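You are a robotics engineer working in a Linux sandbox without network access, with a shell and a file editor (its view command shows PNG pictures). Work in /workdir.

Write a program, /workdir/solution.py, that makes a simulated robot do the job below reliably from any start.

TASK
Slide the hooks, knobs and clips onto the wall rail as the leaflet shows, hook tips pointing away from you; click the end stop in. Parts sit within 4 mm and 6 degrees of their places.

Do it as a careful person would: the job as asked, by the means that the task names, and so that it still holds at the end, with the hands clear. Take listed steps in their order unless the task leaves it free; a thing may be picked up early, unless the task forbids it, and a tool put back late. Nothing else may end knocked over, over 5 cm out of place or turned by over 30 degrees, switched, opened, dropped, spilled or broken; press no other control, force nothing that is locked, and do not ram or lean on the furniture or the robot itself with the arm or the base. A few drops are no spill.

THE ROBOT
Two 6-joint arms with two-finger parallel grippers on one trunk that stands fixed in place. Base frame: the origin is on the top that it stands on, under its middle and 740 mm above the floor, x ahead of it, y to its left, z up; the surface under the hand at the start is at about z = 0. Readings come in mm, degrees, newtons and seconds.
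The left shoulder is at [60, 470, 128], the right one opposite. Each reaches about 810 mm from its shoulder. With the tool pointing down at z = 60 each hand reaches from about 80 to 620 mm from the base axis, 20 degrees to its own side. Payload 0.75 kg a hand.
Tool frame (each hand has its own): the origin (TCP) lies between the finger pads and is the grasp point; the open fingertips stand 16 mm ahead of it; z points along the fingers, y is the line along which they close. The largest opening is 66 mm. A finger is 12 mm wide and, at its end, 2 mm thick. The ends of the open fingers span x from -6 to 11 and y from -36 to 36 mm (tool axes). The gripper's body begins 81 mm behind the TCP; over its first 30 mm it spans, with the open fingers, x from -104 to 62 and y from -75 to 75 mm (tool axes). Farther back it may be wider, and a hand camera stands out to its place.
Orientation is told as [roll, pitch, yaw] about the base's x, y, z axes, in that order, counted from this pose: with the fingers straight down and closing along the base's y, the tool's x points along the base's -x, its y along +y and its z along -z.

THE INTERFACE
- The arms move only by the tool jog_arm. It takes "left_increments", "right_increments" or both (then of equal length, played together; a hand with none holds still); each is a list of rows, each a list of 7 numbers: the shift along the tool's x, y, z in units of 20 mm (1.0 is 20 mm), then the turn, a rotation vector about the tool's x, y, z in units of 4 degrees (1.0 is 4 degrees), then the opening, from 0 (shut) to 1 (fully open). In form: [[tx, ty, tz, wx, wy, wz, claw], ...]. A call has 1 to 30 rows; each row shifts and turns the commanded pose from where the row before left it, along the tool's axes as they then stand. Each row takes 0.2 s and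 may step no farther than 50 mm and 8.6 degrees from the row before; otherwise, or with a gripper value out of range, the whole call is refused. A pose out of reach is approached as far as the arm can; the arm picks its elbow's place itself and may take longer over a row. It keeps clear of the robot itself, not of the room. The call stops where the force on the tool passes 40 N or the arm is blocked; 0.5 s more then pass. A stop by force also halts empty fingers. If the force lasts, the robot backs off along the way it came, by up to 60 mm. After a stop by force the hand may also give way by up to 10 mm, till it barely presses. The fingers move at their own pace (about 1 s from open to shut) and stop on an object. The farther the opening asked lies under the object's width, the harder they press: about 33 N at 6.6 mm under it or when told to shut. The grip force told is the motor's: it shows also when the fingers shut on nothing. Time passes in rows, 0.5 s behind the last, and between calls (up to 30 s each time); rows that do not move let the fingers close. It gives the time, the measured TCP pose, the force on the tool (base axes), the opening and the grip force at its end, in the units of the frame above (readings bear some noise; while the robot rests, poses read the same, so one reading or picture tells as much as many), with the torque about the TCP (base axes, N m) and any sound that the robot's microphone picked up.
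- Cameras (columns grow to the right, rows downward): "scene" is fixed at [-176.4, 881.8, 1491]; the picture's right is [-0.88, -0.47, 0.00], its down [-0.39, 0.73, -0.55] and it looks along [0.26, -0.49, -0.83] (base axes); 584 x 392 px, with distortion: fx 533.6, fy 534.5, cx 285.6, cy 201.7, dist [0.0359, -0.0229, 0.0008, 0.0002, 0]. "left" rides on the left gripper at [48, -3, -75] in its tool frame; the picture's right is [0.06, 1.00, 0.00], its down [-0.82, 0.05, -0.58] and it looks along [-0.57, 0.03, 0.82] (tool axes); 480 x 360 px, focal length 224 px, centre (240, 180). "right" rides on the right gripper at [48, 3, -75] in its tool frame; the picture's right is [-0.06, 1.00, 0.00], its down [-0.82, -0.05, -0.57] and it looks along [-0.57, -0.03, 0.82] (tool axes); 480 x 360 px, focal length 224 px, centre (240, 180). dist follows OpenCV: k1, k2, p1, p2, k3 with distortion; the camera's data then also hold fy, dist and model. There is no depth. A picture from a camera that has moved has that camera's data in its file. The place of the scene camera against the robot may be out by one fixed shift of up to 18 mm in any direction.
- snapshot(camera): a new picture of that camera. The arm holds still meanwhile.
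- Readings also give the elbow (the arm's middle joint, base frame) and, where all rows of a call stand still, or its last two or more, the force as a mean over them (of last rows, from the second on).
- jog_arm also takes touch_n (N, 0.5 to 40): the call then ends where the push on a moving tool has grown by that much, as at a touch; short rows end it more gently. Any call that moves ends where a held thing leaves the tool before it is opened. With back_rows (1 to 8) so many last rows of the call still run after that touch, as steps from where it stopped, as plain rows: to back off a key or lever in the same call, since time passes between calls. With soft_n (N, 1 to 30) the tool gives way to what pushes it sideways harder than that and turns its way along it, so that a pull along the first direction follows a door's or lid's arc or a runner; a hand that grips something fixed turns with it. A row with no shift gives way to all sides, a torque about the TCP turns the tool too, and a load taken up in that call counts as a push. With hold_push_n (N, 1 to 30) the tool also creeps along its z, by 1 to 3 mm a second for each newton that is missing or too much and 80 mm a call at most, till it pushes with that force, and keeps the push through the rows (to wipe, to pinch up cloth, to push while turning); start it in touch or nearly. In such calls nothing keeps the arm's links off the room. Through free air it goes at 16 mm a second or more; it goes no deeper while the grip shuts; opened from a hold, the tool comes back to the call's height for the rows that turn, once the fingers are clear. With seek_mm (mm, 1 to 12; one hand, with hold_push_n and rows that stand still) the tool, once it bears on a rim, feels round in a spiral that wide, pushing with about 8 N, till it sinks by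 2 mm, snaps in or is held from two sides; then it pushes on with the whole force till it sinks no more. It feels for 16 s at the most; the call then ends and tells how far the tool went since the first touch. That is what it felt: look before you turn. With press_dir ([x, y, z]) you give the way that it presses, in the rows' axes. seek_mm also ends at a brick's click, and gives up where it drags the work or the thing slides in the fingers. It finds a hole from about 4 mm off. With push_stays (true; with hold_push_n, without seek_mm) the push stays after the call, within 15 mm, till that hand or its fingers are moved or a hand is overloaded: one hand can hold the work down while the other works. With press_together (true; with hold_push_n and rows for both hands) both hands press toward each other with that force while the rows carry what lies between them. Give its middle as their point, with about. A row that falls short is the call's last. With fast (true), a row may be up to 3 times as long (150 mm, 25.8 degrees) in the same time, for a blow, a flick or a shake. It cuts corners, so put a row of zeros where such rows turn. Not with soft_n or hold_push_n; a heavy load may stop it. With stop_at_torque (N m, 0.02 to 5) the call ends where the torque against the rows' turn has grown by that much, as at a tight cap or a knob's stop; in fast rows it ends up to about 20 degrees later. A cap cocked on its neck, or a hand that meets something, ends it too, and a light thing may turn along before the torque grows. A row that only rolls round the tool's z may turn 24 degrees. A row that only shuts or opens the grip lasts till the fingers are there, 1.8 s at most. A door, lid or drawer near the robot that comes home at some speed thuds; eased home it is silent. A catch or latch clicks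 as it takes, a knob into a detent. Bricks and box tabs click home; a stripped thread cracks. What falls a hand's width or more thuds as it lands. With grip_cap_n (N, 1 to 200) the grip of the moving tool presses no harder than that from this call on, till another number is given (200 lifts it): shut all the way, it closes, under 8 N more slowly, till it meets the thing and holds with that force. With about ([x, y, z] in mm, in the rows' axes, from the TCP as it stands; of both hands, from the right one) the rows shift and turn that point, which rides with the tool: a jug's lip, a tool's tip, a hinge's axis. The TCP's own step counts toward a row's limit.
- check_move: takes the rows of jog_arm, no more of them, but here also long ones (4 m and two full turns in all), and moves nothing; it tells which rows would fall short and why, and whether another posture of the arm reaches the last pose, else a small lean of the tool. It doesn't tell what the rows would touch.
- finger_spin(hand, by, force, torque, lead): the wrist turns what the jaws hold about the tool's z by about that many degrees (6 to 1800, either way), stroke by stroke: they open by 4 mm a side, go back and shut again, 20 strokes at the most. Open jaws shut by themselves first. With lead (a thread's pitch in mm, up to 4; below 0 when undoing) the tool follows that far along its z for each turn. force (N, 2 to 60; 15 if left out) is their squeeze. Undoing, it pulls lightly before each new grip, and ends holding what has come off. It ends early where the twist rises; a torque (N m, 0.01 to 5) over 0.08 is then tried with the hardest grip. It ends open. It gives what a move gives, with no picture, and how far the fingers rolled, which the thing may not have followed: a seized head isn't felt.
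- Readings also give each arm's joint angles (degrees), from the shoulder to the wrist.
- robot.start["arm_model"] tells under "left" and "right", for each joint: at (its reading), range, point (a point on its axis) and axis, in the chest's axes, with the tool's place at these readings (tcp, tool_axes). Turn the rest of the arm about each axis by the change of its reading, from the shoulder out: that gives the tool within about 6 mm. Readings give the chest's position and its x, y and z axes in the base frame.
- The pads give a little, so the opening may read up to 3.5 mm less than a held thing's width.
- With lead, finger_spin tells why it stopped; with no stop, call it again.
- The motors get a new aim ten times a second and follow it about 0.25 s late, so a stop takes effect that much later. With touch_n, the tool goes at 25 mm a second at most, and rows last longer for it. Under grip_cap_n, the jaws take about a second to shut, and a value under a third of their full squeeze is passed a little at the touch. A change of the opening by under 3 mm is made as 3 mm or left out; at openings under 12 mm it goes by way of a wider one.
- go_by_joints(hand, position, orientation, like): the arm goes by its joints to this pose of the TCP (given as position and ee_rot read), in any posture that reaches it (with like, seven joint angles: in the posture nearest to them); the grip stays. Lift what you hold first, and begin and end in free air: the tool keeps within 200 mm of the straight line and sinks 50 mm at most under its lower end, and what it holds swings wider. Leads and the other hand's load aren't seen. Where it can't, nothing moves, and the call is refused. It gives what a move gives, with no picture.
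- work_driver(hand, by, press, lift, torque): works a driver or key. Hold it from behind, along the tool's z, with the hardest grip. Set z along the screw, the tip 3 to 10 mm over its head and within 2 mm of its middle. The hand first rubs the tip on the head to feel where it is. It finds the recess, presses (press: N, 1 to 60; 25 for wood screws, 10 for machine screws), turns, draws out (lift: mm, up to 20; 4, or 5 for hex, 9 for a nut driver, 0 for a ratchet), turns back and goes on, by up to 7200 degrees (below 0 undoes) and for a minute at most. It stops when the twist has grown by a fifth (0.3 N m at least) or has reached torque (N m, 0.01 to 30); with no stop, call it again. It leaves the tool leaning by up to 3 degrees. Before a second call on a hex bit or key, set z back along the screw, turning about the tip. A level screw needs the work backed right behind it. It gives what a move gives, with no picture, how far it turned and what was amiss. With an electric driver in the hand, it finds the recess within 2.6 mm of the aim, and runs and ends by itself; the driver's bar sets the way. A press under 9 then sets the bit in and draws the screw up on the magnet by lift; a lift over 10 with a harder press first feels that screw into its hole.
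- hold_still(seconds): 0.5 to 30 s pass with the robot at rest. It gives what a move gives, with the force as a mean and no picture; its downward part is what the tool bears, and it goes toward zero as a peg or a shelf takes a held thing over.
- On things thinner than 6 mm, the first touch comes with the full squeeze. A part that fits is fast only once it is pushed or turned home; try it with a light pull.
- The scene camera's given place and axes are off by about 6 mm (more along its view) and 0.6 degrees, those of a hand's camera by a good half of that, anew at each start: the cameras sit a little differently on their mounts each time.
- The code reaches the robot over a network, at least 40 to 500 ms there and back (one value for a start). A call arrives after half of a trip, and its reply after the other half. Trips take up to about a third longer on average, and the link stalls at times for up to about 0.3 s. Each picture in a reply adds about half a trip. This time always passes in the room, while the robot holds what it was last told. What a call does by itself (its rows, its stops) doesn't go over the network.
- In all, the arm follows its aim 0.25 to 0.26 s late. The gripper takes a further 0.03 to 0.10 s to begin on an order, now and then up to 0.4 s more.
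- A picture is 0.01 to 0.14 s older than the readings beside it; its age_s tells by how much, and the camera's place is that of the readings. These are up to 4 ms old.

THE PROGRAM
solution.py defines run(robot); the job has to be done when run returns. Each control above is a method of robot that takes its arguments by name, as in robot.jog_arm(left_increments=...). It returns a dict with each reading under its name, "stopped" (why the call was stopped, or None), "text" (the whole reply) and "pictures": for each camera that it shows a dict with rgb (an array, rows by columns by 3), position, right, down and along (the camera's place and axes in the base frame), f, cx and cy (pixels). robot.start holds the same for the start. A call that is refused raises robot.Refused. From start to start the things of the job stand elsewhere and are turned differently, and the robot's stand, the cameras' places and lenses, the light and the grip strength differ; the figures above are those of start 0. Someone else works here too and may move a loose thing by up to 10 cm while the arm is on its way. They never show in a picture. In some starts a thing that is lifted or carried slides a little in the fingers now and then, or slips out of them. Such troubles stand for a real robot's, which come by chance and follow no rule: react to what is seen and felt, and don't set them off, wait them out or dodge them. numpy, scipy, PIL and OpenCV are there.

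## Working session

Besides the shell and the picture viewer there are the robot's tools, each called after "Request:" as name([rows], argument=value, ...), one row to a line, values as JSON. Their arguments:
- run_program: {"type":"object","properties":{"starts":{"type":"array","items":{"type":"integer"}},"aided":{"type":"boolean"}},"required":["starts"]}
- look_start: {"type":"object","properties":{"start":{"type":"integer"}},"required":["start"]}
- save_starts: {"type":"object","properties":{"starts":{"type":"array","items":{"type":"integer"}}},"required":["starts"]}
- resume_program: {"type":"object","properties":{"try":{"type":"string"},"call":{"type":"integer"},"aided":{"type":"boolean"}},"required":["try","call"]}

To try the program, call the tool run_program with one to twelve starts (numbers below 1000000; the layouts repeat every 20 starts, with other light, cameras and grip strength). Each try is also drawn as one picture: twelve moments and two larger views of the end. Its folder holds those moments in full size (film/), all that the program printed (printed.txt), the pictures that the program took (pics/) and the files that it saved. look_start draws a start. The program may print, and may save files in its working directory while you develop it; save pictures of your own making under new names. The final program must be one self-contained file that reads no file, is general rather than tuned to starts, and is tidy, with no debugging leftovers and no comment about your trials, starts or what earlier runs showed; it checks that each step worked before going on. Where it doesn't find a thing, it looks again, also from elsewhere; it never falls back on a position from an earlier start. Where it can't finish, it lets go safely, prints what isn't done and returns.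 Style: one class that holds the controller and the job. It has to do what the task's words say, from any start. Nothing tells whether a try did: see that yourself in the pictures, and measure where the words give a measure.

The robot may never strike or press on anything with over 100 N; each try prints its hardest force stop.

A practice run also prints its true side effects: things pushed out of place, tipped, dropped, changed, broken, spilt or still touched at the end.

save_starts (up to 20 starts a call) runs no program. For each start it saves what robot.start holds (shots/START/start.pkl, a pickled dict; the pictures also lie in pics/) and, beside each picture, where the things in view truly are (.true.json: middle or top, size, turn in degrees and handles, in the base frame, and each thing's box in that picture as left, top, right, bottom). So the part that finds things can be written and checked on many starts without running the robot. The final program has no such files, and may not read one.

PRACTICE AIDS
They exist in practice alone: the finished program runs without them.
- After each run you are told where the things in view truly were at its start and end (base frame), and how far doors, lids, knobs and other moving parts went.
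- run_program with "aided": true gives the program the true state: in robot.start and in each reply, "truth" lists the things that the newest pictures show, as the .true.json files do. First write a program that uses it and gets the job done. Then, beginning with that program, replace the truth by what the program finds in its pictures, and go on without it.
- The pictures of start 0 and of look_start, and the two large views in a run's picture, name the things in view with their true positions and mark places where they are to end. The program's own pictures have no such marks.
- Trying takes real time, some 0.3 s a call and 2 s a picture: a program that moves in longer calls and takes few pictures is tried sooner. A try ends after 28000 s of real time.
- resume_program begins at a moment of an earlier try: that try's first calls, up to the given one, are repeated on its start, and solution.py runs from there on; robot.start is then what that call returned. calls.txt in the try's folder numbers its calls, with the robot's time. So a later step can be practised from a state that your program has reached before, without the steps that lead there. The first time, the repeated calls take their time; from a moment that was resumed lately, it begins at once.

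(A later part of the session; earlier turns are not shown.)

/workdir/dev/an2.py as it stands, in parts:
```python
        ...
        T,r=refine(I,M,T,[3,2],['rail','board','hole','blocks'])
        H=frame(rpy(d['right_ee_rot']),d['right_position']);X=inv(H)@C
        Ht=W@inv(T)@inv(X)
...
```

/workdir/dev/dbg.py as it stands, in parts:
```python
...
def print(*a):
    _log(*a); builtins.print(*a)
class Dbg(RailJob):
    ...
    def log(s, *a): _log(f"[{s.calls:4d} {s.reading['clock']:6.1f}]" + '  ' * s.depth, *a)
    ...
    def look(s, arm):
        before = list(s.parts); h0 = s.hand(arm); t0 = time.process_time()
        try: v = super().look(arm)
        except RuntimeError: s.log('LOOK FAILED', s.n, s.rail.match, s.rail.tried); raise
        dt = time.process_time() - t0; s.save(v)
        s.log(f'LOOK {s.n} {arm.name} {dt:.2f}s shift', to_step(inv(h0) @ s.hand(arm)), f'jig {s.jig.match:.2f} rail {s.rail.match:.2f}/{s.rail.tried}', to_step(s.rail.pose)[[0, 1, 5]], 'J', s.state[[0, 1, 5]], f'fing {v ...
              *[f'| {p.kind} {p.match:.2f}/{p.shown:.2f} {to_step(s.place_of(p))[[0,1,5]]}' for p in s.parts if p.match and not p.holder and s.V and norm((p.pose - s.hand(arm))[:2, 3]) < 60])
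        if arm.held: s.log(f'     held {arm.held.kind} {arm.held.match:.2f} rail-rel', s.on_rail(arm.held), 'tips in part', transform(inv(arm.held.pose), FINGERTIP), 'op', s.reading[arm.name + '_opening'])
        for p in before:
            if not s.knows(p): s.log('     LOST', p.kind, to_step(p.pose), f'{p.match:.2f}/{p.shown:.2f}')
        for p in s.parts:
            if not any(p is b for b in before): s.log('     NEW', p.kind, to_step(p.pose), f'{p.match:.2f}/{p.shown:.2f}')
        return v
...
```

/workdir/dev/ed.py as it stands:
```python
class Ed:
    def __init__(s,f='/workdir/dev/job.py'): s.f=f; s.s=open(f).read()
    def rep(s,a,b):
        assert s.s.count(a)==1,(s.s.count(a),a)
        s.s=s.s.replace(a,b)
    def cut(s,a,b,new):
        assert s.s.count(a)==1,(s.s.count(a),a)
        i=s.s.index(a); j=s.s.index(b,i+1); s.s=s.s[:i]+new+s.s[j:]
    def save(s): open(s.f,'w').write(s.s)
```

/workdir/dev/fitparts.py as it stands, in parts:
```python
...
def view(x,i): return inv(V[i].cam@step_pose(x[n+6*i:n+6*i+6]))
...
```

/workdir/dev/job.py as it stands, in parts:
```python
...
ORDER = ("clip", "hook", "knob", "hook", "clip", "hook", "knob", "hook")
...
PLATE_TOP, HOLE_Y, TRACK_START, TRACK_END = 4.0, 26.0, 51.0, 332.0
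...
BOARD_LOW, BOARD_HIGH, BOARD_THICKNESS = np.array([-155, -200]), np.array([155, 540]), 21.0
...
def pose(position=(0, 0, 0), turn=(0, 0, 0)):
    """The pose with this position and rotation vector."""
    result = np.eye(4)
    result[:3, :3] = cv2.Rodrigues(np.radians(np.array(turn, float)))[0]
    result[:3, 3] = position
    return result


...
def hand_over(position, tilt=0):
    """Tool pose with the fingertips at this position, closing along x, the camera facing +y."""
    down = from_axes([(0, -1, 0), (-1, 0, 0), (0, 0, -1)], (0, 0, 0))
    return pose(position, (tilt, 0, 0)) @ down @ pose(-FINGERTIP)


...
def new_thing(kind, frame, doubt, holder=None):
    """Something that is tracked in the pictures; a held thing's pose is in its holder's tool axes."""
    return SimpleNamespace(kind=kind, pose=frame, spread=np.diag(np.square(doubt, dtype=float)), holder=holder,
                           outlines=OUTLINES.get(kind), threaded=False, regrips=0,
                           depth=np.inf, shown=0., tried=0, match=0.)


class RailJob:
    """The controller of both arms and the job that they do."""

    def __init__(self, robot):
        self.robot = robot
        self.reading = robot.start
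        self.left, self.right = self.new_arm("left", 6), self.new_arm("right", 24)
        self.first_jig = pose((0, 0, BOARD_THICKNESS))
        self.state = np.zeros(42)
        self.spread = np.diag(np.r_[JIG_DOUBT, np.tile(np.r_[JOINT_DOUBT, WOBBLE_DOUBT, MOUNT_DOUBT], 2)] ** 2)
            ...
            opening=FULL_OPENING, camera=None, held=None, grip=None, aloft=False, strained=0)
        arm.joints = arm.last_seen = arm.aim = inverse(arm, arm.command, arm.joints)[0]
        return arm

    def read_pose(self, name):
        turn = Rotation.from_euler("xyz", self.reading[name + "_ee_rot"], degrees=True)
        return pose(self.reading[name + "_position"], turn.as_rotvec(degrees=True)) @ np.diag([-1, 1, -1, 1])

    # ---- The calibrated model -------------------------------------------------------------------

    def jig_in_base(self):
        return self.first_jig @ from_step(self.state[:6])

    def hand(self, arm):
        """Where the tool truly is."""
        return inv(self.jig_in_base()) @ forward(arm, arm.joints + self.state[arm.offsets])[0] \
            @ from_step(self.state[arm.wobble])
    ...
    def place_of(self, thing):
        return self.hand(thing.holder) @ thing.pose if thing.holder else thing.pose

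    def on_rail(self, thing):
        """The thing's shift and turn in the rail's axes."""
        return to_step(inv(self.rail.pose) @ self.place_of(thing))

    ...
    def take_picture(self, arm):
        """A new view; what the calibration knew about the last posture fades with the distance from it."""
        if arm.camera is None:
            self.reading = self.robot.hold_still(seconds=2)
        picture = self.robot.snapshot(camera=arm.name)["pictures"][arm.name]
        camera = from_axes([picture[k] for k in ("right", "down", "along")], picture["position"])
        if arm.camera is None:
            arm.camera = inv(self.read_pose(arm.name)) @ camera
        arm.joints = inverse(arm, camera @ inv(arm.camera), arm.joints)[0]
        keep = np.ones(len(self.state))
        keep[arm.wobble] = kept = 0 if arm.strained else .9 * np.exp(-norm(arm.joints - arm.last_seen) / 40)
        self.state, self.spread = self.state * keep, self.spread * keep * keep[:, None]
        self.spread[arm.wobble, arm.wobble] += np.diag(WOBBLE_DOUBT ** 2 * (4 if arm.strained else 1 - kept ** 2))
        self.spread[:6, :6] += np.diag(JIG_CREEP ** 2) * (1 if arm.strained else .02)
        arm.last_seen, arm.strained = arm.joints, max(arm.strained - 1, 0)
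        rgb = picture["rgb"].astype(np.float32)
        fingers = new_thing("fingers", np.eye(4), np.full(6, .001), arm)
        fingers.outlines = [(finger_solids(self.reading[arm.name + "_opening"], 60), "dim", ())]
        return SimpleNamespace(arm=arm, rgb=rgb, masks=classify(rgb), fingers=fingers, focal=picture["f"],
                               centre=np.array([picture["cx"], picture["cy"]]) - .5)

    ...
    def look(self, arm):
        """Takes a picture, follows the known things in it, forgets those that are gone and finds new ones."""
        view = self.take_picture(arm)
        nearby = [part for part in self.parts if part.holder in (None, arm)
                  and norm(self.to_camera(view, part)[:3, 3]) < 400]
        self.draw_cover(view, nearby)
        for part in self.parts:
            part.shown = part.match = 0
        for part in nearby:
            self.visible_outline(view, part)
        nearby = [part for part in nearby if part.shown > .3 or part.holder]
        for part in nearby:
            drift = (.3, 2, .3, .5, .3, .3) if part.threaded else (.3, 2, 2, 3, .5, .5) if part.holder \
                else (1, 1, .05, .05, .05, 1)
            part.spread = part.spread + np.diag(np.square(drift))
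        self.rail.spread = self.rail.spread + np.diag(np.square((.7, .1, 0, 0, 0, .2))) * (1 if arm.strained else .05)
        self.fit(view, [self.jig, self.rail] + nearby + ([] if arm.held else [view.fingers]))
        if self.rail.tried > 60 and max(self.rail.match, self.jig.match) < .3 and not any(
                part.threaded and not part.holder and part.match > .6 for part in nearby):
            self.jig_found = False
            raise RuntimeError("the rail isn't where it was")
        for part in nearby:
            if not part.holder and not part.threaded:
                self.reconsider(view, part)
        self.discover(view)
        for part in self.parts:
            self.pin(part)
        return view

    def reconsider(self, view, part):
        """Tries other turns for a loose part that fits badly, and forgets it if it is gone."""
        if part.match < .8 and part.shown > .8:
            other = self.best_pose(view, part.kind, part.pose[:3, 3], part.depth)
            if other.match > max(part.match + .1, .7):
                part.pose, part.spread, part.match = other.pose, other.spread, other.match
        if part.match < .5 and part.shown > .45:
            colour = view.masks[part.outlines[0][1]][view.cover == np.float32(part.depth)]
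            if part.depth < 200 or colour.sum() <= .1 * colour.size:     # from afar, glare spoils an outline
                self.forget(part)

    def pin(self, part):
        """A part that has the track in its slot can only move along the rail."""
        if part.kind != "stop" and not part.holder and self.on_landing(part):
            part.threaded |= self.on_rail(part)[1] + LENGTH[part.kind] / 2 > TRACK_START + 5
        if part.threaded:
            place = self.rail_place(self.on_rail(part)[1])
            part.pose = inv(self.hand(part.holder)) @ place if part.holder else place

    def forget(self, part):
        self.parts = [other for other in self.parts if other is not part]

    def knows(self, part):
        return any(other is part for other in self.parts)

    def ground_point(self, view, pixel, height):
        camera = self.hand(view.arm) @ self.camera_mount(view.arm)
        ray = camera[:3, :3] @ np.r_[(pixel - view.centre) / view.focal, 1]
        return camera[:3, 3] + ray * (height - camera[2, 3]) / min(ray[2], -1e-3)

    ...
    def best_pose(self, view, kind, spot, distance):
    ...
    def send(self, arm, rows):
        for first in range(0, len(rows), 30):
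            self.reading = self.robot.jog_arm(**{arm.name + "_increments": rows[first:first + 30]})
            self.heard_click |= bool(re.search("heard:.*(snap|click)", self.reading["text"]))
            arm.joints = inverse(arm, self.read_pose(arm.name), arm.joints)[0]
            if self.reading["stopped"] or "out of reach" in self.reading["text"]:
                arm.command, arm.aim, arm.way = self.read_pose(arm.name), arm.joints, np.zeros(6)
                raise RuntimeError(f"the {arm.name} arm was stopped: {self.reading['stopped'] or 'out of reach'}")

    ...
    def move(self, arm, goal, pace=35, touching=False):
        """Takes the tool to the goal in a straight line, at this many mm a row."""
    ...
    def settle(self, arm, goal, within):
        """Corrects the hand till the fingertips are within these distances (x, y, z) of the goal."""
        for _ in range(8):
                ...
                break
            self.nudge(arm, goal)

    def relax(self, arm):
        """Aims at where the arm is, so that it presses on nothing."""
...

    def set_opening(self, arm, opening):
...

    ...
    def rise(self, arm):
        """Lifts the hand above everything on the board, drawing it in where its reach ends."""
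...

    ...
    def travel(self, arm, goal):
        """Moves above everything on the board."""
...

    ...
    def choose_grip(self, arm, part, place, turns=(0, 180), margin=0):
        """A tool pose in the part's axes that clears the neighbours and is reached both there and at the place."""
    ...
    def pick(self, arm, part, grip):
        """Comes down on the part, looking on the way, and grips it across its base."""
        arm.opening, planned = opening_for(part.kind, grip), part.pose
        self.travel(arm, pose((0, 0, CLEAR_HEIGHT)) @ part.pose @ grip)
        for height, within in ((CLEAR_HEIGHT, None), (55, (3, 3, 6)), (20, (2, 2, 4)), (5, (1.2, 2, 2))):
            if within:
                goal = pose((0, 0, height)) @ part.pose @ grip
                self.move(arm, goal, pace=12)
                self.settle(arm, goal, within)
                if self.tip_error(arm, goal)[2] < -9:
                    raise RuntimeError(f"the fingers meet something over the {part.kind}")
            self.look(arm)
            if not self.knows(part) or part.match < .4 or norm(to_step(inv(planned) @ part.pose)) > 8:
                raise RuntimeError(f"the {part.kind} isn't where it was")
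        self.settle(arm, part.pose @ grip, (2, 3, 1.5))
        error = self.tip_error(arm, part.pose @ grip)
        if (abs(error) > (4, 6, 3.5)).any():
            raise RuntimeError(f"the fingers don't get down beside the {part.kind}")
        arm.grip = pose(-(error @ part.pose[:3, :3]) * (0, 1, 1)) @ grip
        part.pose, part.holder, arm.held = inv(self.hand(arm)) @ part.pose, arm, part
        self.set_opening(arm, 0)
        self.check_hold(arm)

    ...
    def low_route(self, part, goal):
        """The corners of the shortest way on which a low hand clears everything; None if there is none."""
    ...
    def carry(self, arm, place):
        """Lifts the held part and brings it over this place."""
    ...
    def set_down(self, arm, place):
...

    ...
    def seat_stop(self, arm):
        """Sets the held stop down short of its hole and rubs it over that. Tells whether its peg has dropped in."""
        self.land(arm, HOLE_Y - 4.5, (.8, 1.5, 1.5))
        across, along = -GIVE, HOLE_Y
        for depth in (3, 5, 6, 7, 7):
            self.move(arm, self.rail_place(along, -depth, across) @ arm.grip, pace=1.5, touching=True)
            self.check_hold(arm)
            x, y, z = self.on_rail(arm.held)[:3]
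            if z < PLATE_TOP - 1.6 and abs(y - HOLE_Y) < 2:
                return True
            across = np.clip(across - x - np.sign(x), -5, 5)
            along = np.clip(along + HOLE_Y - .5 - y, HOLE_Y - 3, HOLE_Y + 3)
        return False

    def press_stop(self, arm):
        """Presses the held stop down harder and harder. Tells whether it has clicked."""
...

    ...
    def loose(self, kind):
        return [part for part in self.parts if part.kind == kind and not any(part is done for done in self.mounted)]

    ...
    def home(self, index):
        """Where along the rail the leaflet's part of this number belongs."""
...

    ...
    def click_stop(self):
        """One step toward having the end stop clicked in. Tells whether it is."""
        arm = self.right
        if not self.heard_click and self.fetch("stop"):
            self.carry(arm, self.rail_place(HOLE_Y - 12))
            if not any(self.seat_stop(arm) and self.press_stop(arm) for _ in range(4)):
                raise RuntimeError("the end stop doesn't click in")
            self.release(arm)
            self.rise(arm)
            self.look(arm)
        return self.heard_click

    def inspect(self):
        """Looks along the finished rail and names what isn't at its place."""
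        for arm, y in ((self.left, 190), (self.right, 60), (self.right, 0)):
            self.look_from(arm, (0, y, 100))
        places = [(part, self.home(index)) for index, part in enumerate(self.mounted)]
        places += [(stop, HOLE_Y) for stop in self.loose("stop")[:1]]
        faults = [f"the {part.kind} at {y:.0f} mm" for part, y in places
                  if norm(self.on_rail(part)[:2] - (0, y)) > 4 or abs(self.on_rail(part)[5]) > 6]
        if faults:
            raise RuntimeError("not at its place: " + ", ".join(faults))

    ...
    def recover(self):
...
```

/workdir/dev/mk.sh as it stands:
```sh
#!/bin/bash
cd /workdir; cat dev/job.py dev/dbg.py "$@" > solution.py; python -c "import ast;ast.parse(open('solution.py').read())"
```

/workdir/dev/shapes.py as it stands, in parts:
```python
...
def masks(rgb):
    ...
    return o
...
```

Request:
run_program(starts=[28,29,30,31,32,33], aided=true)

```text
start 28: the program ran to its end; ended at 1165 s after 677 calls; force stops 0; side effects: none; picture: runs/021_start28/film.png
truly, at the start (base frame, mm): broom clip middle [455.0, 270.0, 48.0], turned -90.0 degrees; sliding hook middle [292.0, -220.0, 47.0], turned -90.0 degrees; sliding knob middle [310.0, 345.0, 43.0], turned -90.0 degrees; sliding hook middle [387.0, -295.0, 47.0], turned -90.0 degrees; broom clip middle [310.0, 270.0, 48.0], turned -90.0 degrees; sliding hook middle [387.0, -220.0, 47.0], turned -90.0 degrees; sliding knob middle [290.0, -295.0, 43.0], turned -90.0 degrees; sliding hook middle [457.0, 345.0, 47.0], turned -90.0 degrees; end stop middle [475.0, -257.0, 30.0], turned -90.0 degrees; wall rail middle [375.0, 25.0, 31.0], turned -90.0 degrees; hook rail jig board middle [375.0, 25.0, 17.0], turned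 -90.0 degrees; hook rail leaflet middle [640.0, 25.0, 133.0], turned -90.0 degrees
truly, at the end (base frame, mm): broom clip middle [375.0, 26.0, 53.0], turned -90.0 degrees; sliding hook middle [377.0, 64.0, 52.0], turned -90.0 degrees; sliding knob middle [375.0, 96.0, 48.0], turned -90.0 degrees; sliding hook middle [377.0, -13.0, 52.0], turned -90.0 degrees; broom clip middle [374.0, 166.0, 53.0], turned -90.0 degrees; sliding hook middle [377.0, 128.0, 52.0], turned -90.0 degrees; sliding knob middle [375.0, -45.0, 48.0], turned -90.0 degrees; sliding hook middle [377.0, -77.0, 52.0], turned -90.0 degrees; end stop middle [375.0, -118.0, 31.0], turned -90.0 degrees; folded yellow t-shirt middle [315.0, -522.0, 31.0], turned -89.0 degrees; folded yellow t-shirt middle [325.0, -518.0, 10.0], turned -91.0 degrees; yellow t-shirt middle [610.0, -516.0, 28.0], its own corners (two of the hem, then the upper outer ends) [[547.0, -498.0, 2.0], [576.0, -585.0, 2.0], [606.0, -612.0, 1.0], [566.0, -433.0, 1.0]], the middle of its top edge [710.0, -537.0, 2.0], 20% lying open; wall rail middle [375.0, 26.0, 31.0], turned -90.0 degrees; hook rail jig board middle [375.0, 25.0, 17.0], turned -90.0 degrees
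Trying again: the hook isn't gripped across its base
Trying again: the hook isn't gripped across its base
Trying again: the hook isn't gripped across its base
Trying again: the hook isn't gripped across its base
Done: all parts are on the rail and the end stop has clicked in.

start 29: the program ran to its end; ended at 2042 s after 1407 calls; force stops 0; side effects: none; picture: runs/021_start29/film.png
truly, at the start (base frame, mm): broom clip middle [455.0, 320.0, 48.0], turned -90.0 degrees; sliding hook middle [292.0, -170.0, 47.0], turned -90.0 degrees; sliding knob middle [310.0, 395.0, 43.0], turned -90.0 degrees; sliding hook middle [387.0, -245.0, 47.0], turned -90.0 degrees; broom clip middle [310.0, 320.0, 48.0], turned -90.0 degrees; sliding hook middle [387.0, -170.0, 47.0], turned -90.0 degrees; sliding knob middle [290.0, -245.0, 43.0], turned -90.0 degrees; sliding hook middle [457.0, 395.0, 47.0], turned -90.0 degrees; end stop middle [475.0, -207.0, 30.0], turned -90.0 degrees; wall rail middle [375.0, 75.0, 31.0], turned -90.0 degrees; hook rail jig board middle [375.0, 75.0, 17.0], turned -90.0 degrees; hook rail leaflet middle [640.0, 75.0, 133.0], turned -90.0 degrees
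truly, at the end (base frame, mm): broom clip middle [374.0, 76.0, 53.0], turned -90.0 degrees; sliding hook middle [377.0, 114.0, 52.0], turned -90.0 degrees; sliding knob middle [284.0, -68.0, 35.0], turned -91.0 degrees; sliding hook middle [377.0, 37.0, 52.0], turned -90.0 degrees; broom clip middle [374.0, 216.0, 53.0], turned -90.0 degrees; sliding hook middle [377.0, 178.0, 52.0], turned -90.0 degrees; sliding knob middle [375.0, 146.0, 48.0], turned -90.0 degrees; sliding hook middle [457.0, 395.0, 47.0], turned -90.0 degrees; end stop middle [475.0, -207.0, 30.0], turned -90.0 degrees; folded yellow t-shirt middle [315.0, -472.0, 31.0], turned -89.0 degrees; folded yellow t-shirt middle [325.0, -468.0, 10.0], turned -91.0 degrees; yellow t-shirt middle [610.0, -466.0, 28.0], its own corners (two of the hem, then the upper outer ends) [[547.0, -448.0, 2.0], [576.0, -535.0, 2.0], [606.0, -562.0, 1.0], [566.0, -384.0, 1.0]], the middle of its top edge [710.0, -487.0, 2.0], 20% lying open; wall rail middle [375.0, 76.0, 31.0], turned -90.0 degrees; hook rail jig board middle [375.0, 75.0, 17.0], turned -90.0 degrees; hook rail leaflet middle [640.0, 75.0, 133.0], turned -90.0 degrees
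Trying again: the knob isn't gripped across its base
Trying again: the knob isn't gripped across its base
Trying again: no knob is found that can be taken
Trying again: no knob is found that can be taken
Trying again: no knob is found that can be taken
Trying again: no knob is found that can be taken
Trying again: no knob is found that can be taken
Trying again: no knob is found that can be taken
Trying again: no knob is found that can be taken
Trying again: no knob is found that can be taken
Trying again: no knob is found that can be taken
Trying again: no knob is found that can be taken
Trying again: no knob is found that can be taken
Trying again: no knob is found that can be taken
Trying again: no knob is found that can be taken
Trying again: no knob is found that can be taken
Not done, as it went wrong too often. Still to fit: knob, hook, end stop.

start 30: the program ran to its end; ended at 1044 s after 692 calls; force stops 0; side effects: none; picture: runs/021_start30/film.png
truly, at the start (base frame, mm): broom clip middle [455.0, 270.0, 48.0], turned -90.0 degrees; sliding hook middle [292.0, -220.0, 47.0], turned -90.0 degrees; sliding knob middle [310.0, 345.0, 43.0], turned -90.0 degrees; sliding hook middle [387.0, -295.0, 47.0], turned -90.0 degrees; broom clip middle [310.0, 270.0, 48.0], turned -90.0 degrees; sliding hook middle [387.0, -220.0, 47.0], turned -90.0 degrees; sliding knob middle [290.0, -295.0, 43.0], turned -90.0 degrees; sliding hook middle [457.0, 345.0, 47.0], turned -90.0 degrees; end stop middle [475.0, -257.0, 30.0], turned -90.0 degrees; wall rail middle [375.0, 25.0, 31.0], turned -90.0 degrees; hook rail jig board middle [375.0, 25.0, 17.0], turned -90.0 degrees; hook rail leaflet middle [640.0, 25.0, 133.0], turned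 -90.0 degrees
truly, at the end (base frame, mm): broom clip middle [376.0, 25.0, 53.0], turned -90.0 degrees; sliding hook middle [378.0, 63.0, 52.0], turned -90.0 degrees; sliding knob middle [375.0, 95.0, 48.0], turned -90.0 degrees; sliding hook middle [378.0, -13.0, 52.0], turned -90.0 degrees; broom clip middle [374.0, 165.0, 53.0], turned -90.0 degrees; sliding hook middle [377.0, 127.0, 52.0], turned -90.0 degrees; sliding knob middle [376.0, -45.0, 48.0], turned -90.0 degrees; sliding hook middle [377.0, -77.0, 52.0], turned -90.0 degrees; end stop middle [375.0, -118.0, 31.0], turned -90.0 degrees; folded yellow t-shirt middle [315.0, -522.0, 31.0], turned -89.0 degrees; folded yellow t-shirt middle [325.0, -518.0, 10.0], turned -91.0 degrees; yellow t-shirt middle [610.0, -516.0, 28.0], its own corners (two of the hem, then the upper outer ends) [[547.0, -498.0, 2.0], [576.0, -585.0, 2.0], [606.0, -612.0, 1.0], [566.0, -434.0, 1.0]], the middle of its top edge [710.0, -537.0, 2.0], 20% lying open; wall rail middle [375.0, 25.0, 31.0], turned -90.0 degrees; hook rail jig board middle [375.0, 25.0, 17.0], turned -90.0 degrees
Trying again: the clip isn't gripped across its base
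Trying again: the hook isn't gripped across its base
Trying again: the clip has slid in the fingers
Trying again: the hook isn't gripped across its base
Trying again: the stop isn't gripped across its base
Done: all parts are on the rail and the end stop has clicked in.

start 31: the program ran to its end; ended at 1016 s after 720 calls; force stops 0; side effects: none; picture: runs/021_start31/film.png
truly, at the start (base frame, mm): broom clip middle [455.0, 320.0, 48.0], turned -90.0 degrees; sliding hook middle [292.0, -170.0, 47.0], turned -90.0 degrees; sliding knob middle [310.0, 395.0, 43.0], turned -90.0 degrees; sliding hook middle [387.0, -245.0, 47.0], turned -90.0 degrees; broom clip middle [310.0, 320.0, 48.0], turned -90.0 degrees; sliding hook middle [387.0, -170.0, 47.0], turned -90.0 degrees; sliding knob middle [290.0, -245.0, 43.0], turned -90.0 degrees; sliding hook middle [457.0, 395.0, 47.0], turned -90.0 degrees; end stop middle [475.0, -207.0, 30.0], turned -90.0 degrees; wall rail middle [375.0, 75.0, 31.0], turned -90.0 degrees; hook rail jig board middle [375.0, 75.0, 17.0], turned -90.0 degrees; hook rail leaflet middle [640.0, 75.0, 133.0], turned -90.0 degrees
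truly, at the end (base frame, mm): broom clip middle [375.0, 75.0, 53.0], turned -90.0 degrees; sliding hook middle [377.0, 114.0, 52.0], turned -90.0 degrees; sliding knob middle [375.0, 146.0, 48.0], turned -90.0 degrees; sliding hook middle [378.0, 38.0, 52.0], turned -90.0 degrees; broom clip middle [374.0, 216.0, 53.0], turned -90.0 degrees; sliding hook middle [377.0, 178.0, 52.0], turned -90.0 degrees; sliding knob middle [376.0, 5.0, 48.0], turned -90.0 degrees; sliding hook middle [378.0, -27.0, 52.0], turned -90.0 degrees; end stop middle [376.0, -68.0, 31.0], turned -90.0 degrees; folded yellow t-shirt middle [315.0, -472.0, 31.0], turned -89.0 degrees; folded yellow t-shirt middle [325.0, -468.0, 10.0], turned -91.0 degrees; wall rail middle [375.0, 76.0, 31.0], turned -90.0 degrees; yellow t-shirt middle [610.0, -466.0, 28.0], its own corners (two of the hem, then the upper outer ends) [[547.0, -448.0, 2.0], [576.0, -535.0, 2.0], [606.0, -562.0, 1.0], [566.0, -384.0, 1.0]], the middle of its top edge [710.0, -487.0, 2.0], 20% lying open; hook rail jig board middle [375.0, 75.0, 17.0], turned -90.0 degrees; hook rail leaflet middle [640.0, 75.0, 133.0], turned -90.0 degrees
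Trying again: the hook isn't gripped across its base
Trying again: the knob isn't gripped across its base
Trying again: the clip isn't gripped across its base
Trying again: the clip isn't gripped across its base
Done: all parts are on the rail and the end stop has clicked in.

start 32: the program ran to its end; ended at 1089 s after 712 calls; force stops 0; side effects: none; picture: runs/021_start32/film.png
truly, at the start (base frame, mm): broom clip middle [455.0, 320.0, 48.0], turned -90.0 degrees; sliding hook middle [292.0, -170.0, 47.0], turned -90.0 degrees; sliding knob middle [310.0, 395.0, 43.0], turned -90.0 degrees; sliding hook middle [387.0, -245.0, 47.0], turned -90.0 degrees; broom clip middle [310.0, 320.0, 48.0], turned -90.0 degrees; sliding hook middle [387.0, -170.0, 47.0], turned -90.0 degrees; sliding knob middle [290.0, -245.0, 43.0], turned -90.0 degrees; sliding hook middle [457.0, 395.0, 47.0], turned -90.0 degrees; end stop middle [475.0, -207.0, 30.0], turned -90.0 degrees; wall rail middle [375.0, 75.0, 31.0], turned -90.0 degrees; hook rail jig board middle [375.0, 75.0, 17.0], turned -90.0 degrees; hook rail leaflet middle [640.0, 75.0, 133.0], turned -90.0 degrees
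truly, at the end (base frame, mm): broom clip middle [375.0, 75.0, 53.0], turned -90.0 degrees; sliding hook middle [377.0, 114.0, 52.0], turned -90.0 degrees; sliding knob middle [375.0, 146.0, 48.0], turned -90.0 degrees; sliding hook middle [378.0, 38.0, 52.0], turned -90.0 degrees; broom clip middle [374.0, 216.0, 53.0], turned -90.0 degrees; sliding hook middle [377.0, 178.0, 52.0], turned -90.0 degrees; sliding knob middle [376.0, 5.0, 48.0], turned -90.0 degrees; sliding hook middle [378.0, -27.0, 52.0], turned -90.0 degrees; end stop middle [376.0, -68.0, 31.0], turned -90.0 degrees; folded yellow t-shirt middle [315.0, -472.0, 31.0], turned -89.0 degrees; folded yellow t-shirt middle [325.0, -468.0, 10.0], turned -91.0 degrees; wall rail middle [375.0, 76.0, 31.0], turned -90.0 degrees; yellow t-shirt middle [610.0, -466.0, 28.0], its own corners (two of the hem, then the upper outer ends) [[547.0, -448.0, 2.0], [576.0, -535.0, 2.0], [606.0, -562.0, 1.0], [566.0, -384.0, 1.0]], the middle of its top edge [710.0, -487.0, 2.0], 20% lying open; hook rail jig board middle [375.0, 75.0, 17.0], turned -90.0 degrees; hook rail leaflet middle [640.0, 75.0, 133.0], turned -90.0 degrees
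Trying again: the knob isn't gripped across its base
Trying again: the knob isn't gripped across its base
Trying again: the knob isn't gripped across its base
Done: all parts are on the rail and the end stop has clicked in.

start 33: the program ran to its end; ended at 979 s after 696 calls; force stops 0; side effects: none; picture: runs/021_start33/film.png
truly, at the start (base frame, mm): broom clip middle [455.0, 320.0, 48.0], turned -90.0 degrees; sliding hook middle [292.0, -170.0, 47.0], turned -90.0 degrees; sliding knob middle [310.0, 395.0, 43.0], turned -90.0 degrees; sliding hook middle [387.0, -245.0, 47.0], turned -90.0 degrees; broom clip middle [310.0, 320.0, 48.0], turned -90.0 degrees; sliding hook middle [387.0, -170.0, 47.0], turned -90.0 degrees; sliding knob middle [290.0, -245.0, 43.0], turned -90.0 degrees; sliding hook middle [457.0, 395.0, 47.0], turned -90.0 degrees; end stop middle [475.0, -207.0, 30.0], turned -90.0 degrees; wall rail middle [375.0, 75.0, 31.0], turned -90.0 degrees; hook rail jig board middle [375.0, 75.0, 17.0], turned -90.0 degrees; hook rail leaflet middle [640.0, 75.0, 133.0], turned -90.0 degrees
truly, at the end (base frame, mm): broom clip middle [375.0, 76.0, 53.0], turned -90.0 degrees; sliding hook middle [377.0, 114.0, 52.0], turned -90.0 degrees; sliding knob middle [375.0, 146.0, 48.0], turned -90.0 degrees; sliding hook middle [377.0, 38.0, 52.0], turned -90.0 degrees; broom clip middle [374.0, 216.0, 53.0], turned -90.0 degrees; sliding hook middle [376.0, 178.0, 52.0], turned -90.0 degrees; sliding knob middle [376.0, 6.0, 48.0], turned -90.0 degrees; sliding hook middle [378.0, -26.0, 52.0], turned -90.0 degrees; end stop middle [376.0, -68.0, 31.0], turned -90.0 degrees; folded yellow t-shirt middle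 [315.0, -472.0, 31.0], turned -89.0 degrees; folded yellow t-shirt middle [325.0, -468.0, 10.0], turned -91.0 degrees; wall rail middle [375.0, 76.0, 31.0], turned -90.0 degrees; yellow t-shirt middle [610.0, -466.0, 28.0], its own corners (two of the hem, then the upper outer ends) [[547.0, -448.0, 2.0], [576.0, -535.0, 2.0], [606.0, -562.0, 1.0], [566.0, -383.0, 1.0]], the middle of its top edge [710.0, -487.0, 2.0], 20% lying open; hook rail jig board middle [375.0, 75.0, 17.0], turned -90.0 degrees; hook rail leaflet middle [640.0, 75.0, 133.0], turned -90.0 degrees
Trying again: the knob isn't gripped across its base
Trying again: the clip isn't gripped across its base
Trying again: the hook isn't gripped across its base
Trying again: the stop isn't gripped across its base
Done: all parts are on the rail and the end stop has clicked in.
```

```bash
cd /workdir; for d in runs/021_*; do echo == $d; grep -A4 DROP $d/log.txt | grep "DROP\|TRUE" | grep -v "rail\|board" | cut -c1-110; done; python dev/thr.py runs/021_* | head -8
```

```text
== runs/021_start28
[ 135  240.9]       DROP right hook [ 10.2 -77.3  19.3  -0.5  -0.3   0.1] 3 9
[ 136  245.7]          TRUE ('sliding hook', 382, -173, 47, -88, 0)
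[ 310  539.7]       DROP right hook [-86.6 -76.6  20.3   0.1  -0.1  -0.1] 1 11
[ 311  543.6]          TRUE ('sliding hook', 299, -213, 47, -89, 0)
[ 556  951.7]     DROP left hook [ 81.9 490.5  17.9  -0.2  -0.4   0.2] 1 14
[ 557  956.4]        TRUE ('sliding hook', 314, 245, 51, 179, 3)
[ 597 1026.5]       DROP right hook [-99.7 161.2  16.6  -0.9  -0.   -0.5] 2 10
[ 598 1030.3]          TRUE ('sliding hook', 283, -4, 47, -90, 0)
== runs/021_start29
[ 138  197.0]       DROP right hook [ 0.9 26.9  9.4  0.4 -0.2 -0.2] 0 4
[ 219  310.6]       DROP right knob [-99.4 101.8  17.4  -0.4   0.3  -1.5] 3 10
[ 220  313.7]          TRUE ('sliding knob', 337, -25, 43, -60, 0)
[ 240  341.6]     DROP right knob [-41.   68.7  67.1  -0.3   1.1  29.3] 0 9
[ 241  344.6]        TRUE ('sliding knob', 281, -57, 35, -60, 94)
== runs/021_start30
[  63  106.0]       DROP right clip [-100.4  160.1   17.1   -0.4   -0.1    0.5] 0 10
[  64  109.4]          TRUE ('broom clip', 287, 10, 48, -72, 0)
[ 155  242.6]       DROP right hook [ 10.  -76.   20.9  -0.   -0.3  -0.3] 2 9
[ 156  245.8]          TRUE ('sliding hook', 384, -189, 47, -88, 0)
[ 476  718.2]       DROP right hook [  11.5 -149.5   20.3   -0.2   -0.1   -0.2] 6 13
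[ 477  722.2]          TRUE ('sliding hook', 383, -204, 47, -91, 0)
[ 637  955.1]     DROP right stop [ 100.6 -111.5   19.5    0.6   -0.2    0.2] 4 13
[ 638  959.0]        TRUE ('end stop', 441, -211, 30, -90, 0)
== runs/021_start31
[ 135  196.3]       DROP right hook [ 10.2 -76.4  20.1  -0.2  -0.2  -0.2] 2 9
[ 136  199.2]          TRUE ('sliding hook', 383, -145, 47, -88, 0)
[ 226  317.3]     DROP left knob [-66.7 490.1  21.7   0.8  -0.3  -0.2] 1 25
[ 227  323.4]        TRUE ('sliding knob', 307, 384, 43, -89, 0)
[ 410  577.9]     DROP left clip [ 79.4 416.6  16.5   0.2   0.4  -0.2] 0 11
[ 411  581.2]        TRUE ('broom clip', 328, 290, 53, -104, 4)
[ 431  603.9]     DROP left clip [-60.4 370.4  21.3  -0.2  -0.1  -0.2] 0 18
[ 432  608.7]        TRUE ('broom clip', 314, 274, 48, -90, 0)
== runs/021_start32
[ 217  334.2]     DROP left knob [-66.3 492.4  22.6  -0.   -0.7   0. ] 13 25
[ 218  340.6]        TRUE ('sliding knob', 291, 177, 43, -89, 0)
[ 235  363.8]     DROP left knob [-82.  271.7  20.4  -0.1  -0.2   0.7] 1 13
[ 236  367.9]        TRUE ('sliding knob', 293, 162, 43, -91, 0)
[ 554  844.4]       DROP right knob [ -84.4 -152.4   20.7   -0.1    0.1    0.2] 1 15
[ 555  848.8]          TRUE ('sliding knob', 296, -238, 43, -90, 0)
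== runs/021_start33
[ 193  273.9]     DROP left knob [-64.6 491.   21.7  -0.1  -0.3   0.2] 13 25
[ 194  280.0]        TRUE ('sliding knob', 291, 176, 43, -89, 0)
[ 361  511.1]     DROP left clip [ 81.7 417.2  18.9  -0.    0.    0.2] 3 11
[ 362  514.5]        TRUE ('broom clip', 334, 292, 51, -126, 12)
[ 469  662.3]       DROP right hook [  10.7 -151.    19.5   -0.1   -0.2   -0.6] 6 13
[ 470  666.1]          TRUE ('sliding hook', 381, -148, 47, -90, 0)
[ 641  896.8]     DROP right stop [  99.  -113.9   17.    -0.5    0.3   -0.4] 0 12
[ 642  900.3]        TRUE ('end stop', 473, -209, 30, -90, 0)
46 0
cols pre_x td_x td_y td_z td_Fz push_x push_y Fy post_x post_z
ok mean [ 0.   1.   0.8  3.   8.7  1.1 -0.3 -4.   0.2  4.2] sd [0.4 0.7 0.7 0.5 4.2 0.5 0.9 0.7 0.5 0.3]
[]
-2.0 0 0
-1.5 0 0
-1.0 0 0
-0.5 2 0
```

```bash
cd /workdir; cat > dev/high.py <<'EOF'
import re,sys
for d in sys.argv[1:]:
    out=[]; prev=None
    for l in open(d+'/log.txt'):
        m=re.search(r'held (\w+) [\d.]+ rail-rel \[([^\]]*)',l)
        if m:
            v=[float(x) for x in m[2].split()]
            if v[2]>45 and prev and prev[2]<45: out.append((l[1:5].strip(),m[1],round(v[0]),round(v[1])))
            prev=v
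    print(d[5:],out)
EOF
python dev/high.py runs/018_* runs/019_* runs/020_* runs/021_*; cat dev/slips.py | head -30
```

```text
018_start3 []
018_start4 []
018_start5 []
018_start7 []
018_start8 []
018_start9 []
019_start10 []
019_start11 [('299', 'hook', -88, -76), ('528', 'knob', -88, -153)]
019_start12 []
019_start13 []
019_start14 []
019_start15 []
019_start16 []
019_start17 []
019_start18 []
019_start19 []
019_start20 []
019_start21 []
020_start10 []
020_start13 []
020_start15 []
020_start22 []
020_start23 []
020_start24 []
020_start26 []
020_start27 []
021_start28 [('650', 'stop', 99, -115)]
021_start29 [('240', 'knob', -41, 68), ('316', 'knob', -88, -151)]
021_start30 []
021_start31 []
021_start32 []
021_start33 []
import re,sys,os
for d in sys.argv[1:]:
    prev=None; out=[]; grips=[]
    for l in open(d+('/log.txt' if os.path.exists(d+'/log.txt') else '/printed.txt')):
        if 'PICK' in l: prev=None
        m=re.search(r'^\[\s*(\d+).*held (\w+) ([\d.]+) rail-rel \[(.*?)\] tips in part \[(.*?)\]',l)
        if m:
            rel=[float(x) for x in m[4].split()]; t=[float(x) for x in m[5].split()]
            if prev is None: grips.append(t[2])
            if prev and rel[2]!=4.0 and (abs(t[2]-prev[2])>1.2 or abs(t[1]-prev[1])>1.5): out.append((m[1],m[2],m[3],prev,t,rel[3:]))
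            prev=t
    print(d,'grips',grips)
    for o in out: print('    slip',o)
```

```bash
cd /workdir; cat > /tmp/e3.py <<'EOF'
import sys; sys.path.insert(0,'dev')
from ed import Ed
e=Ed()
e.cut('''        corners = np.vstack([middles + (halves + 2)''','''        _, before = dijkstra''','''        start = self.place_of(part)[:2, 3]
        corners = np.vstack([middles + (halves + 2) * (x, y) for x in (-1, 1) for y in (-1, 1)]
                            + [start + 35 * np.eye(2), start - 35 * np.eye(2)])
        corners = corners[((corners > BOARD_LOW + 20) & (corners < BOARD_HIGH - 20)).all(1)
                          & (abs(corners[:, None] - middles) > halves).any(2).all(1)]
        nodes = np.vstack([start, goal[:2, 3], corners])
        lines = nodes[:, None, None] + np.linspace(0, 1, 60)[:, None] * (nodes[None] - nodes[:, None])[:, :, None]
        offsets = abs(lines[..., None, :] - middles)
        leaving = (np.diff(offsets, axis=2) > -1e-6).all((2, 4))        # a start or goal may lie close to something
        blocked = ((offsets < halves).all(-1).any(2) & ~leaving & ~leaving.transpose(1, 0, 2)).any(2)
''')
e.save()
EOF
python /tmp/e3.py; cat > /tmp/t.py <<'EOF'
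import sys,time; sys.path.insert(0,'dev')
import numpy as np
from job import *
np.set_printoptions(precision=1,suppress=True)
J=RailJob.__new__(RailJob)
def mk(k,x,y,t=0): return new_thing(k,pose((x,y,0),(0,0,t)),np.ones(6))
base=[mk('clip',0,310),mk('hook',0,272),mk('knob',0,240),mk('hook',0,208),mk('hook',-85,-75),mk('knob',-85,-150),mk('hook',10,-150),mk('stop',100,-112),mk('clip',80,415)]
for p,g in ((mk('knob',-41,68.7,29),(0,27)),(mk('knob',-52,240),(0,27)),(mk('hook',-41,-94,-30),(0,27)),(mk('hook',10,-75),(0,27)),(mk('hook',82,491),(-100,105)),(mk('hook',-85,-215),(0,27))):
    J.parts=base+[p]; t=time.time(); print(p.pose[:2,3],J.low_route(p,pose((*g,0))),round(time.time()-t,3))
s=mk('stop',100,-112); J.parts=[mk('hook',0,65.5),mk('knob',0,98),s]; print(J.low_route(s,pose((0,14,0))))
EOF
python /tmp/t.py
```

```text
[-41.   68.7] [] 0.028
[-52. 240.] [array([-87., 240.]), array([-52.,  67.])] 0.016
[-41. -94.] [array([ -23., -104.])] 0.016
[ 10. -75.] [] 0.016
[ 82. 491.] [array([ 18., 467.]), array([-62., 362.])] 0.018
[ -85. -215.] None 0.015
[]
```

```bash
cd /workdir; cat > /tmp/e4.py <<'EOF'
import sys; sys.path.insert(0,'dev')
from ed import Ed
e=Ed()
e.rep('''            if not part.holder and not part.threaded:
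                self.reconsider(view, part)
''','''            if not part.holder and not among(part, self.mounted):
                self.reconsider(view, part)
''')
e.cut('''        if part.match < .8 and part.shown > .8:''','''    def pin(self, part):''','''        if part.match < .8 and part.shown > .8 and not part.threaded:
            other = self.best_pose(view, part.kind, part.pose[:3, 3], part.depth)
            if other.match > max(part.match + .1, .7):
                part.pose, part.spread, part.match = other.pose, other.spread, other.match
        if part.match < .5 and part.shown > .45:
            colour = view.masks[part.outlines[0][1]][view.cover == np.float32(part.depth)]
            plain_view = part.depth < 200 and not part.threaded         # else glare may spoil the outline
            if plain_view or colour.sum() <= .1 * colour.size:
                self.parts = [other for other in self.parts if other is not part]

''')
e.cut('''    def forget(self, part):''','''    def ground_point(''','')
e.rep("if not self.knows(part) or part.match","if not among(part, self.parts) or part.match")
e.rep("not any(part is done for done in self.mounted)]","not among(part, self.mounted)]")
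e.rep('''class RailJob:
''','''def among(thing, things):
    return any(thing is other for other in things)


class RailJob:
''')
e.rep('''            self.heard_click |= bool(re.search("heard:.*(snap|click)", self.reading["text"]))
''','''            self.listen(arm, self.reading)
''')
e.rep('''        picture = self.robot.snapshot(camera=arm.name)["pictures"][arm.name]
''','''        reply = self.robot.snapshot(camera=arm.name)
        self.listen(arm, reply)
        picture = reply["pictures"][arm.name]
''')
e.rep('''    # ---- The calibrated model''','''    def listen(self, arm, reply):
        if arm.held and arm.held.kind == "stop" and re.search("heard:.*(snap|click)", reply["text"]):
            self.heard_click = True

    # ---- The calibrated model''')
e.rep('''                raise RuntimeError("the end stop doesn't click in")
''','''                raise RuntimeError("the end stop doesn't click in")
            self.mounted.append(arm.held)
''')
e.rep('''            if not any(self.seat_stop(arm) and self.press_stop(arm) for _ in range(4)):''','''            if not any(self.seat_stop(arm) and self.press_stop(arm) for _ in range(3)):''')
e.rep('''            if z < PLATE_TOP - 1.6 and abs(y - HOLE_Y) < 2:''','''            if self.heard_click or (z < PLATE_TOP - 1.6 and abs(y - HOLE_Y) < 2):''')
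e.cut('''        places = [(part, self.home(index))''','''        if faults:''','''        places = [self.home(index) for index in range(len(ORDER))] + [HOLE_Y]
        faults = [f"the {part.kind} at {y:.0f} mm" for part, y in zip(self.mounted, places)
                  if norm(self.on_rail(part)[:2] - (0, y)) > 4 or abs(self.on_rail(part)[5]) > 6]
''')
e.save()
d=Ed('/workdir/dev/dbg.py'); d.rep("s.knows(p)","among(p, s.parts)"); d.save()
EOF
python /tmp/e4.py; grep -n "LOST stop" -B14 -A8 runs/020_start24/log.txt | cut -c1-250
```

```text
1157-[ 696 1082.0]      TRUE ('end stop', 378, -64, 31, -90, 1)
1158-[ 696 1082.0]   move right [-2.5 25.7 -4.4] err [-0.1 -0.1  7.3] [ 0.   0.2 -0. ] F [-3.5, -5.8, 18.3] lag [ 0.3  0.2 -0.4 -0.5 -0.1  0.6]
1159-[ 696 1082.0] RELEASE right
1160-[ 699 1087.8] move right [-2.8 25.6 76. ] err [-0.8 -0.6 -1.4] [-0.2  0.3  0.1] F [-0.1, 0.2, -2.4] lag [ 0.2  0.  -0.4 -0.4 -0.2  0.3]
1161-[ 700 1087.8] LOOK 274 right 0.29s shift [ 0.7  0.4  0.7  1.  -0.3  0.5] jig 0.26 rail 0.82/17 [-2.   0.7  1.4] J [ 7.3  8.3 -1. ] fing 0.99 | stop 0.70/1.00 [-2.9 26.3  1.2] | hook 1.00/0.96 [-3.6 68.1  1.4]
1162-[ 700 1087.8] INSPECT
1163-[ 700 1087.8]   PARK right
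1164-[ 701 1092.0]     move right [ -34.5 -281.7  199.3] err [ 0.1 -2.9  5.3] [ 0.5 -1.   0.1] F [2.6, 1.3, 1.0] lag [ 1.2  0.6  0.1 -1.1 -0.4  1.2]
1165-[ 702 1095.3]   move left [  0. 190. 100.] err [-0.5 -0.4 -3.1] [ 0.2 -0.4  0.1] F [-3.9, 3.5, -1.2] lag [-0.3 -0.6 -0.4  0.5  0.2 -0.3]
1166-[ 703 1095.3]   LOOK 275 left 0.23s shift [-0.1  0.6  1.  -0.5 -0.1  0. ] jig 0.17 rail 0.06/33 [-2.   0.7  1.4] J [ 7.5  8.3 -1. ] fing 1.00 | hook 0.94/0.43 [ -5.4 132.7   1.4] | hook 0.98/0.88 [ -7.2 208.3   1.4] | clip 0.92/0.99 [ -6.3 170.4
1167-[ 703 1095.3]   PARK left
1168-[ 704 1099.3]     move left [-47.7 458.1 200.3] err [-2.5  0.9  3.8] [0.4 0.7 0.2] F [2.7, -1.0, 1.2] lag [ 0.3  0.5 -0.3 -0.4 -0.2  0.5]
1169-[ 705 1102.9]   move right [  0.  60. 100.] err [-2.4  1.2 -0.9] [-0.1  0.5  0.2] F [-3.9, -4.7, -1.2] lag [-0.1 -0.3  0.2 -0.1 -0.6 -0.2]
1170-[ 706 1102.9]   LOOK 276 right 0.31s shift [ 0.5  1.1  0.1  0.4 -0.  -0. ] jig 0.28 rail 0.00/0 [-2.   0.7  1.4] J [ 8.   8.6 -1. ] fing 0.99 | knob 0.96/0.84 [-4.5 99.7  1.4] | hook 0.99/0.99 [-3.7 67.5  1.4]
1171:[ 706 1102.9]        LOST stop [-2.6 26.8  0.   0.  -0.   1.4] 0.48/0.48
1172-[ 707 1105.8]   move right [  0.   0. 100.] err [0.2 0.6 2. ] [ 0.2 -0.3 -0.2] F [2.4, 4.4, 0.2] lag [ 0.  -0.   0.1 -0.2 -0.3  0.1]
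1173-[ 708 1105.8]   LOOK 277 right 0.28s shift [-0.  -1.1 -0.  -0.3  0.2 -0.2] jig 0.31 rail 0.29/55 [-2.1  0.7  1.4] J [ 8.1  8.7 -1. ] fing 0.99
1174-Done: all parts are on the rail and the end stop has clicked in.
1175-[ 708 1105.8] PARK left
1176-[ 709 1108.3]   move left [-48.1 457.8 200.2] err [ 0.2 -0.5 -2.9] [-0.2 -0.2 -0.1] F [-2.1, 1.5, -0.5] lag [ 0.1  0.3 -0.6 -0.3  0.1  0.3]
1177-[ 709 1108.3] PARK right
1178-[ 710 1111.5]   move right [ -35.4 -282.1  199.2] err [-0.6 -1.8  5.2] [ 0.4 -1.   0.2] F [2.6, 1.4, 0.2] lag [ 1.1  0.6  0.1 -1.1 -0.4  0.9]
```

```bash
cd /workdir; cat > dev/x_stage.py <<'EOF'

class Stage(Dbg):
    done = False
    def near(s, x, y): return min(s.parts, key=lambda p: norm(p.pose[:2, 3] - (x, y)))
    def put(s, arm, frm, to, turns=(0, 180)):
        part = s.near(*frm); place = pose((to[0], to[1], 0), (0, 0, to[2]))
        grip = s.choose_grip(arm, part, place, turns, 2)
        s.log('STAGE', part.kind, to, grip is not None)
        if grip is None: return
        s.pick(arm, part, grip); s.carry(arm, place); s.set_down(arm, place); s.look(arm)
    def shove(s, a, b):
        arm = s.right; s.log('STAGE shove')
        s.travel(arm, hand_over((*a, 80))); s.set_opening(arm, 0); s.move(arm, hand_over((*a, 10)), 12); s.settle(arm, hand_over((*a, 3)), (2, 2, 1))
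        s.move(arm, hand_over((*b, 3)), 4, True); s.relax(arm); s.rise(arm); s.set_opening(arm, 66)
    def advance(s, kind):
        k = SCEN[int(os.environ.get('K', robot_key(s.robot))) % len(SCEN)]
        if not s.done and len(s.mounted) == k[0]:
            s.done = True; s.log('SCENARIO', SCEN.index(k), os.getcwd())
            try: k[1](s)
            except RuntimeError as e: s.log('STAGE FAILED', e); s.recover()
        return super().advance(kind)
def robot_key(robot):
    m = re.search(r'start(\d+)', os.getcwd())
    return int(m[1]) if m else np.random.default_rng(int(abs(robot.start['right_position'][0] * 1000 + robot.start['left_position'][1] * 10))).integers(100)
SCEN = [
    (0, lambda s: s.put(s.right, (10, -75), (-51, -78, 5), (90, -90))),
    (0, lambda s: (s.put(s.right, (-85, -150), (-45, 20, 20)), s.put(s.right, (10, -150), (48, 60, -25)))),
    (2, lambda s: s.put(s.left, (-65, 490), (-48, 225, -10), (90, -90, 0))),
    (3, lambda s: s.shove((0, -28), (0, 40))),
    (1, lambda s: (s.put(s.right, (10, -150), (8, -112, 0)), s.put(s.right, (100, -112), (50, -78, 15), (90, -90, 0)))),
    (0, lambda s: (s.put(s.left, (80, 415), (-28, 418, 8), (90, -90)), s.put(s.left, (82, 490), (135, 520, 30)))),
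]
def run(robot):
    Stage(robot).run()
EOF
dev/mk.sh dev/x_stage.py
```

```text
(no output)
```

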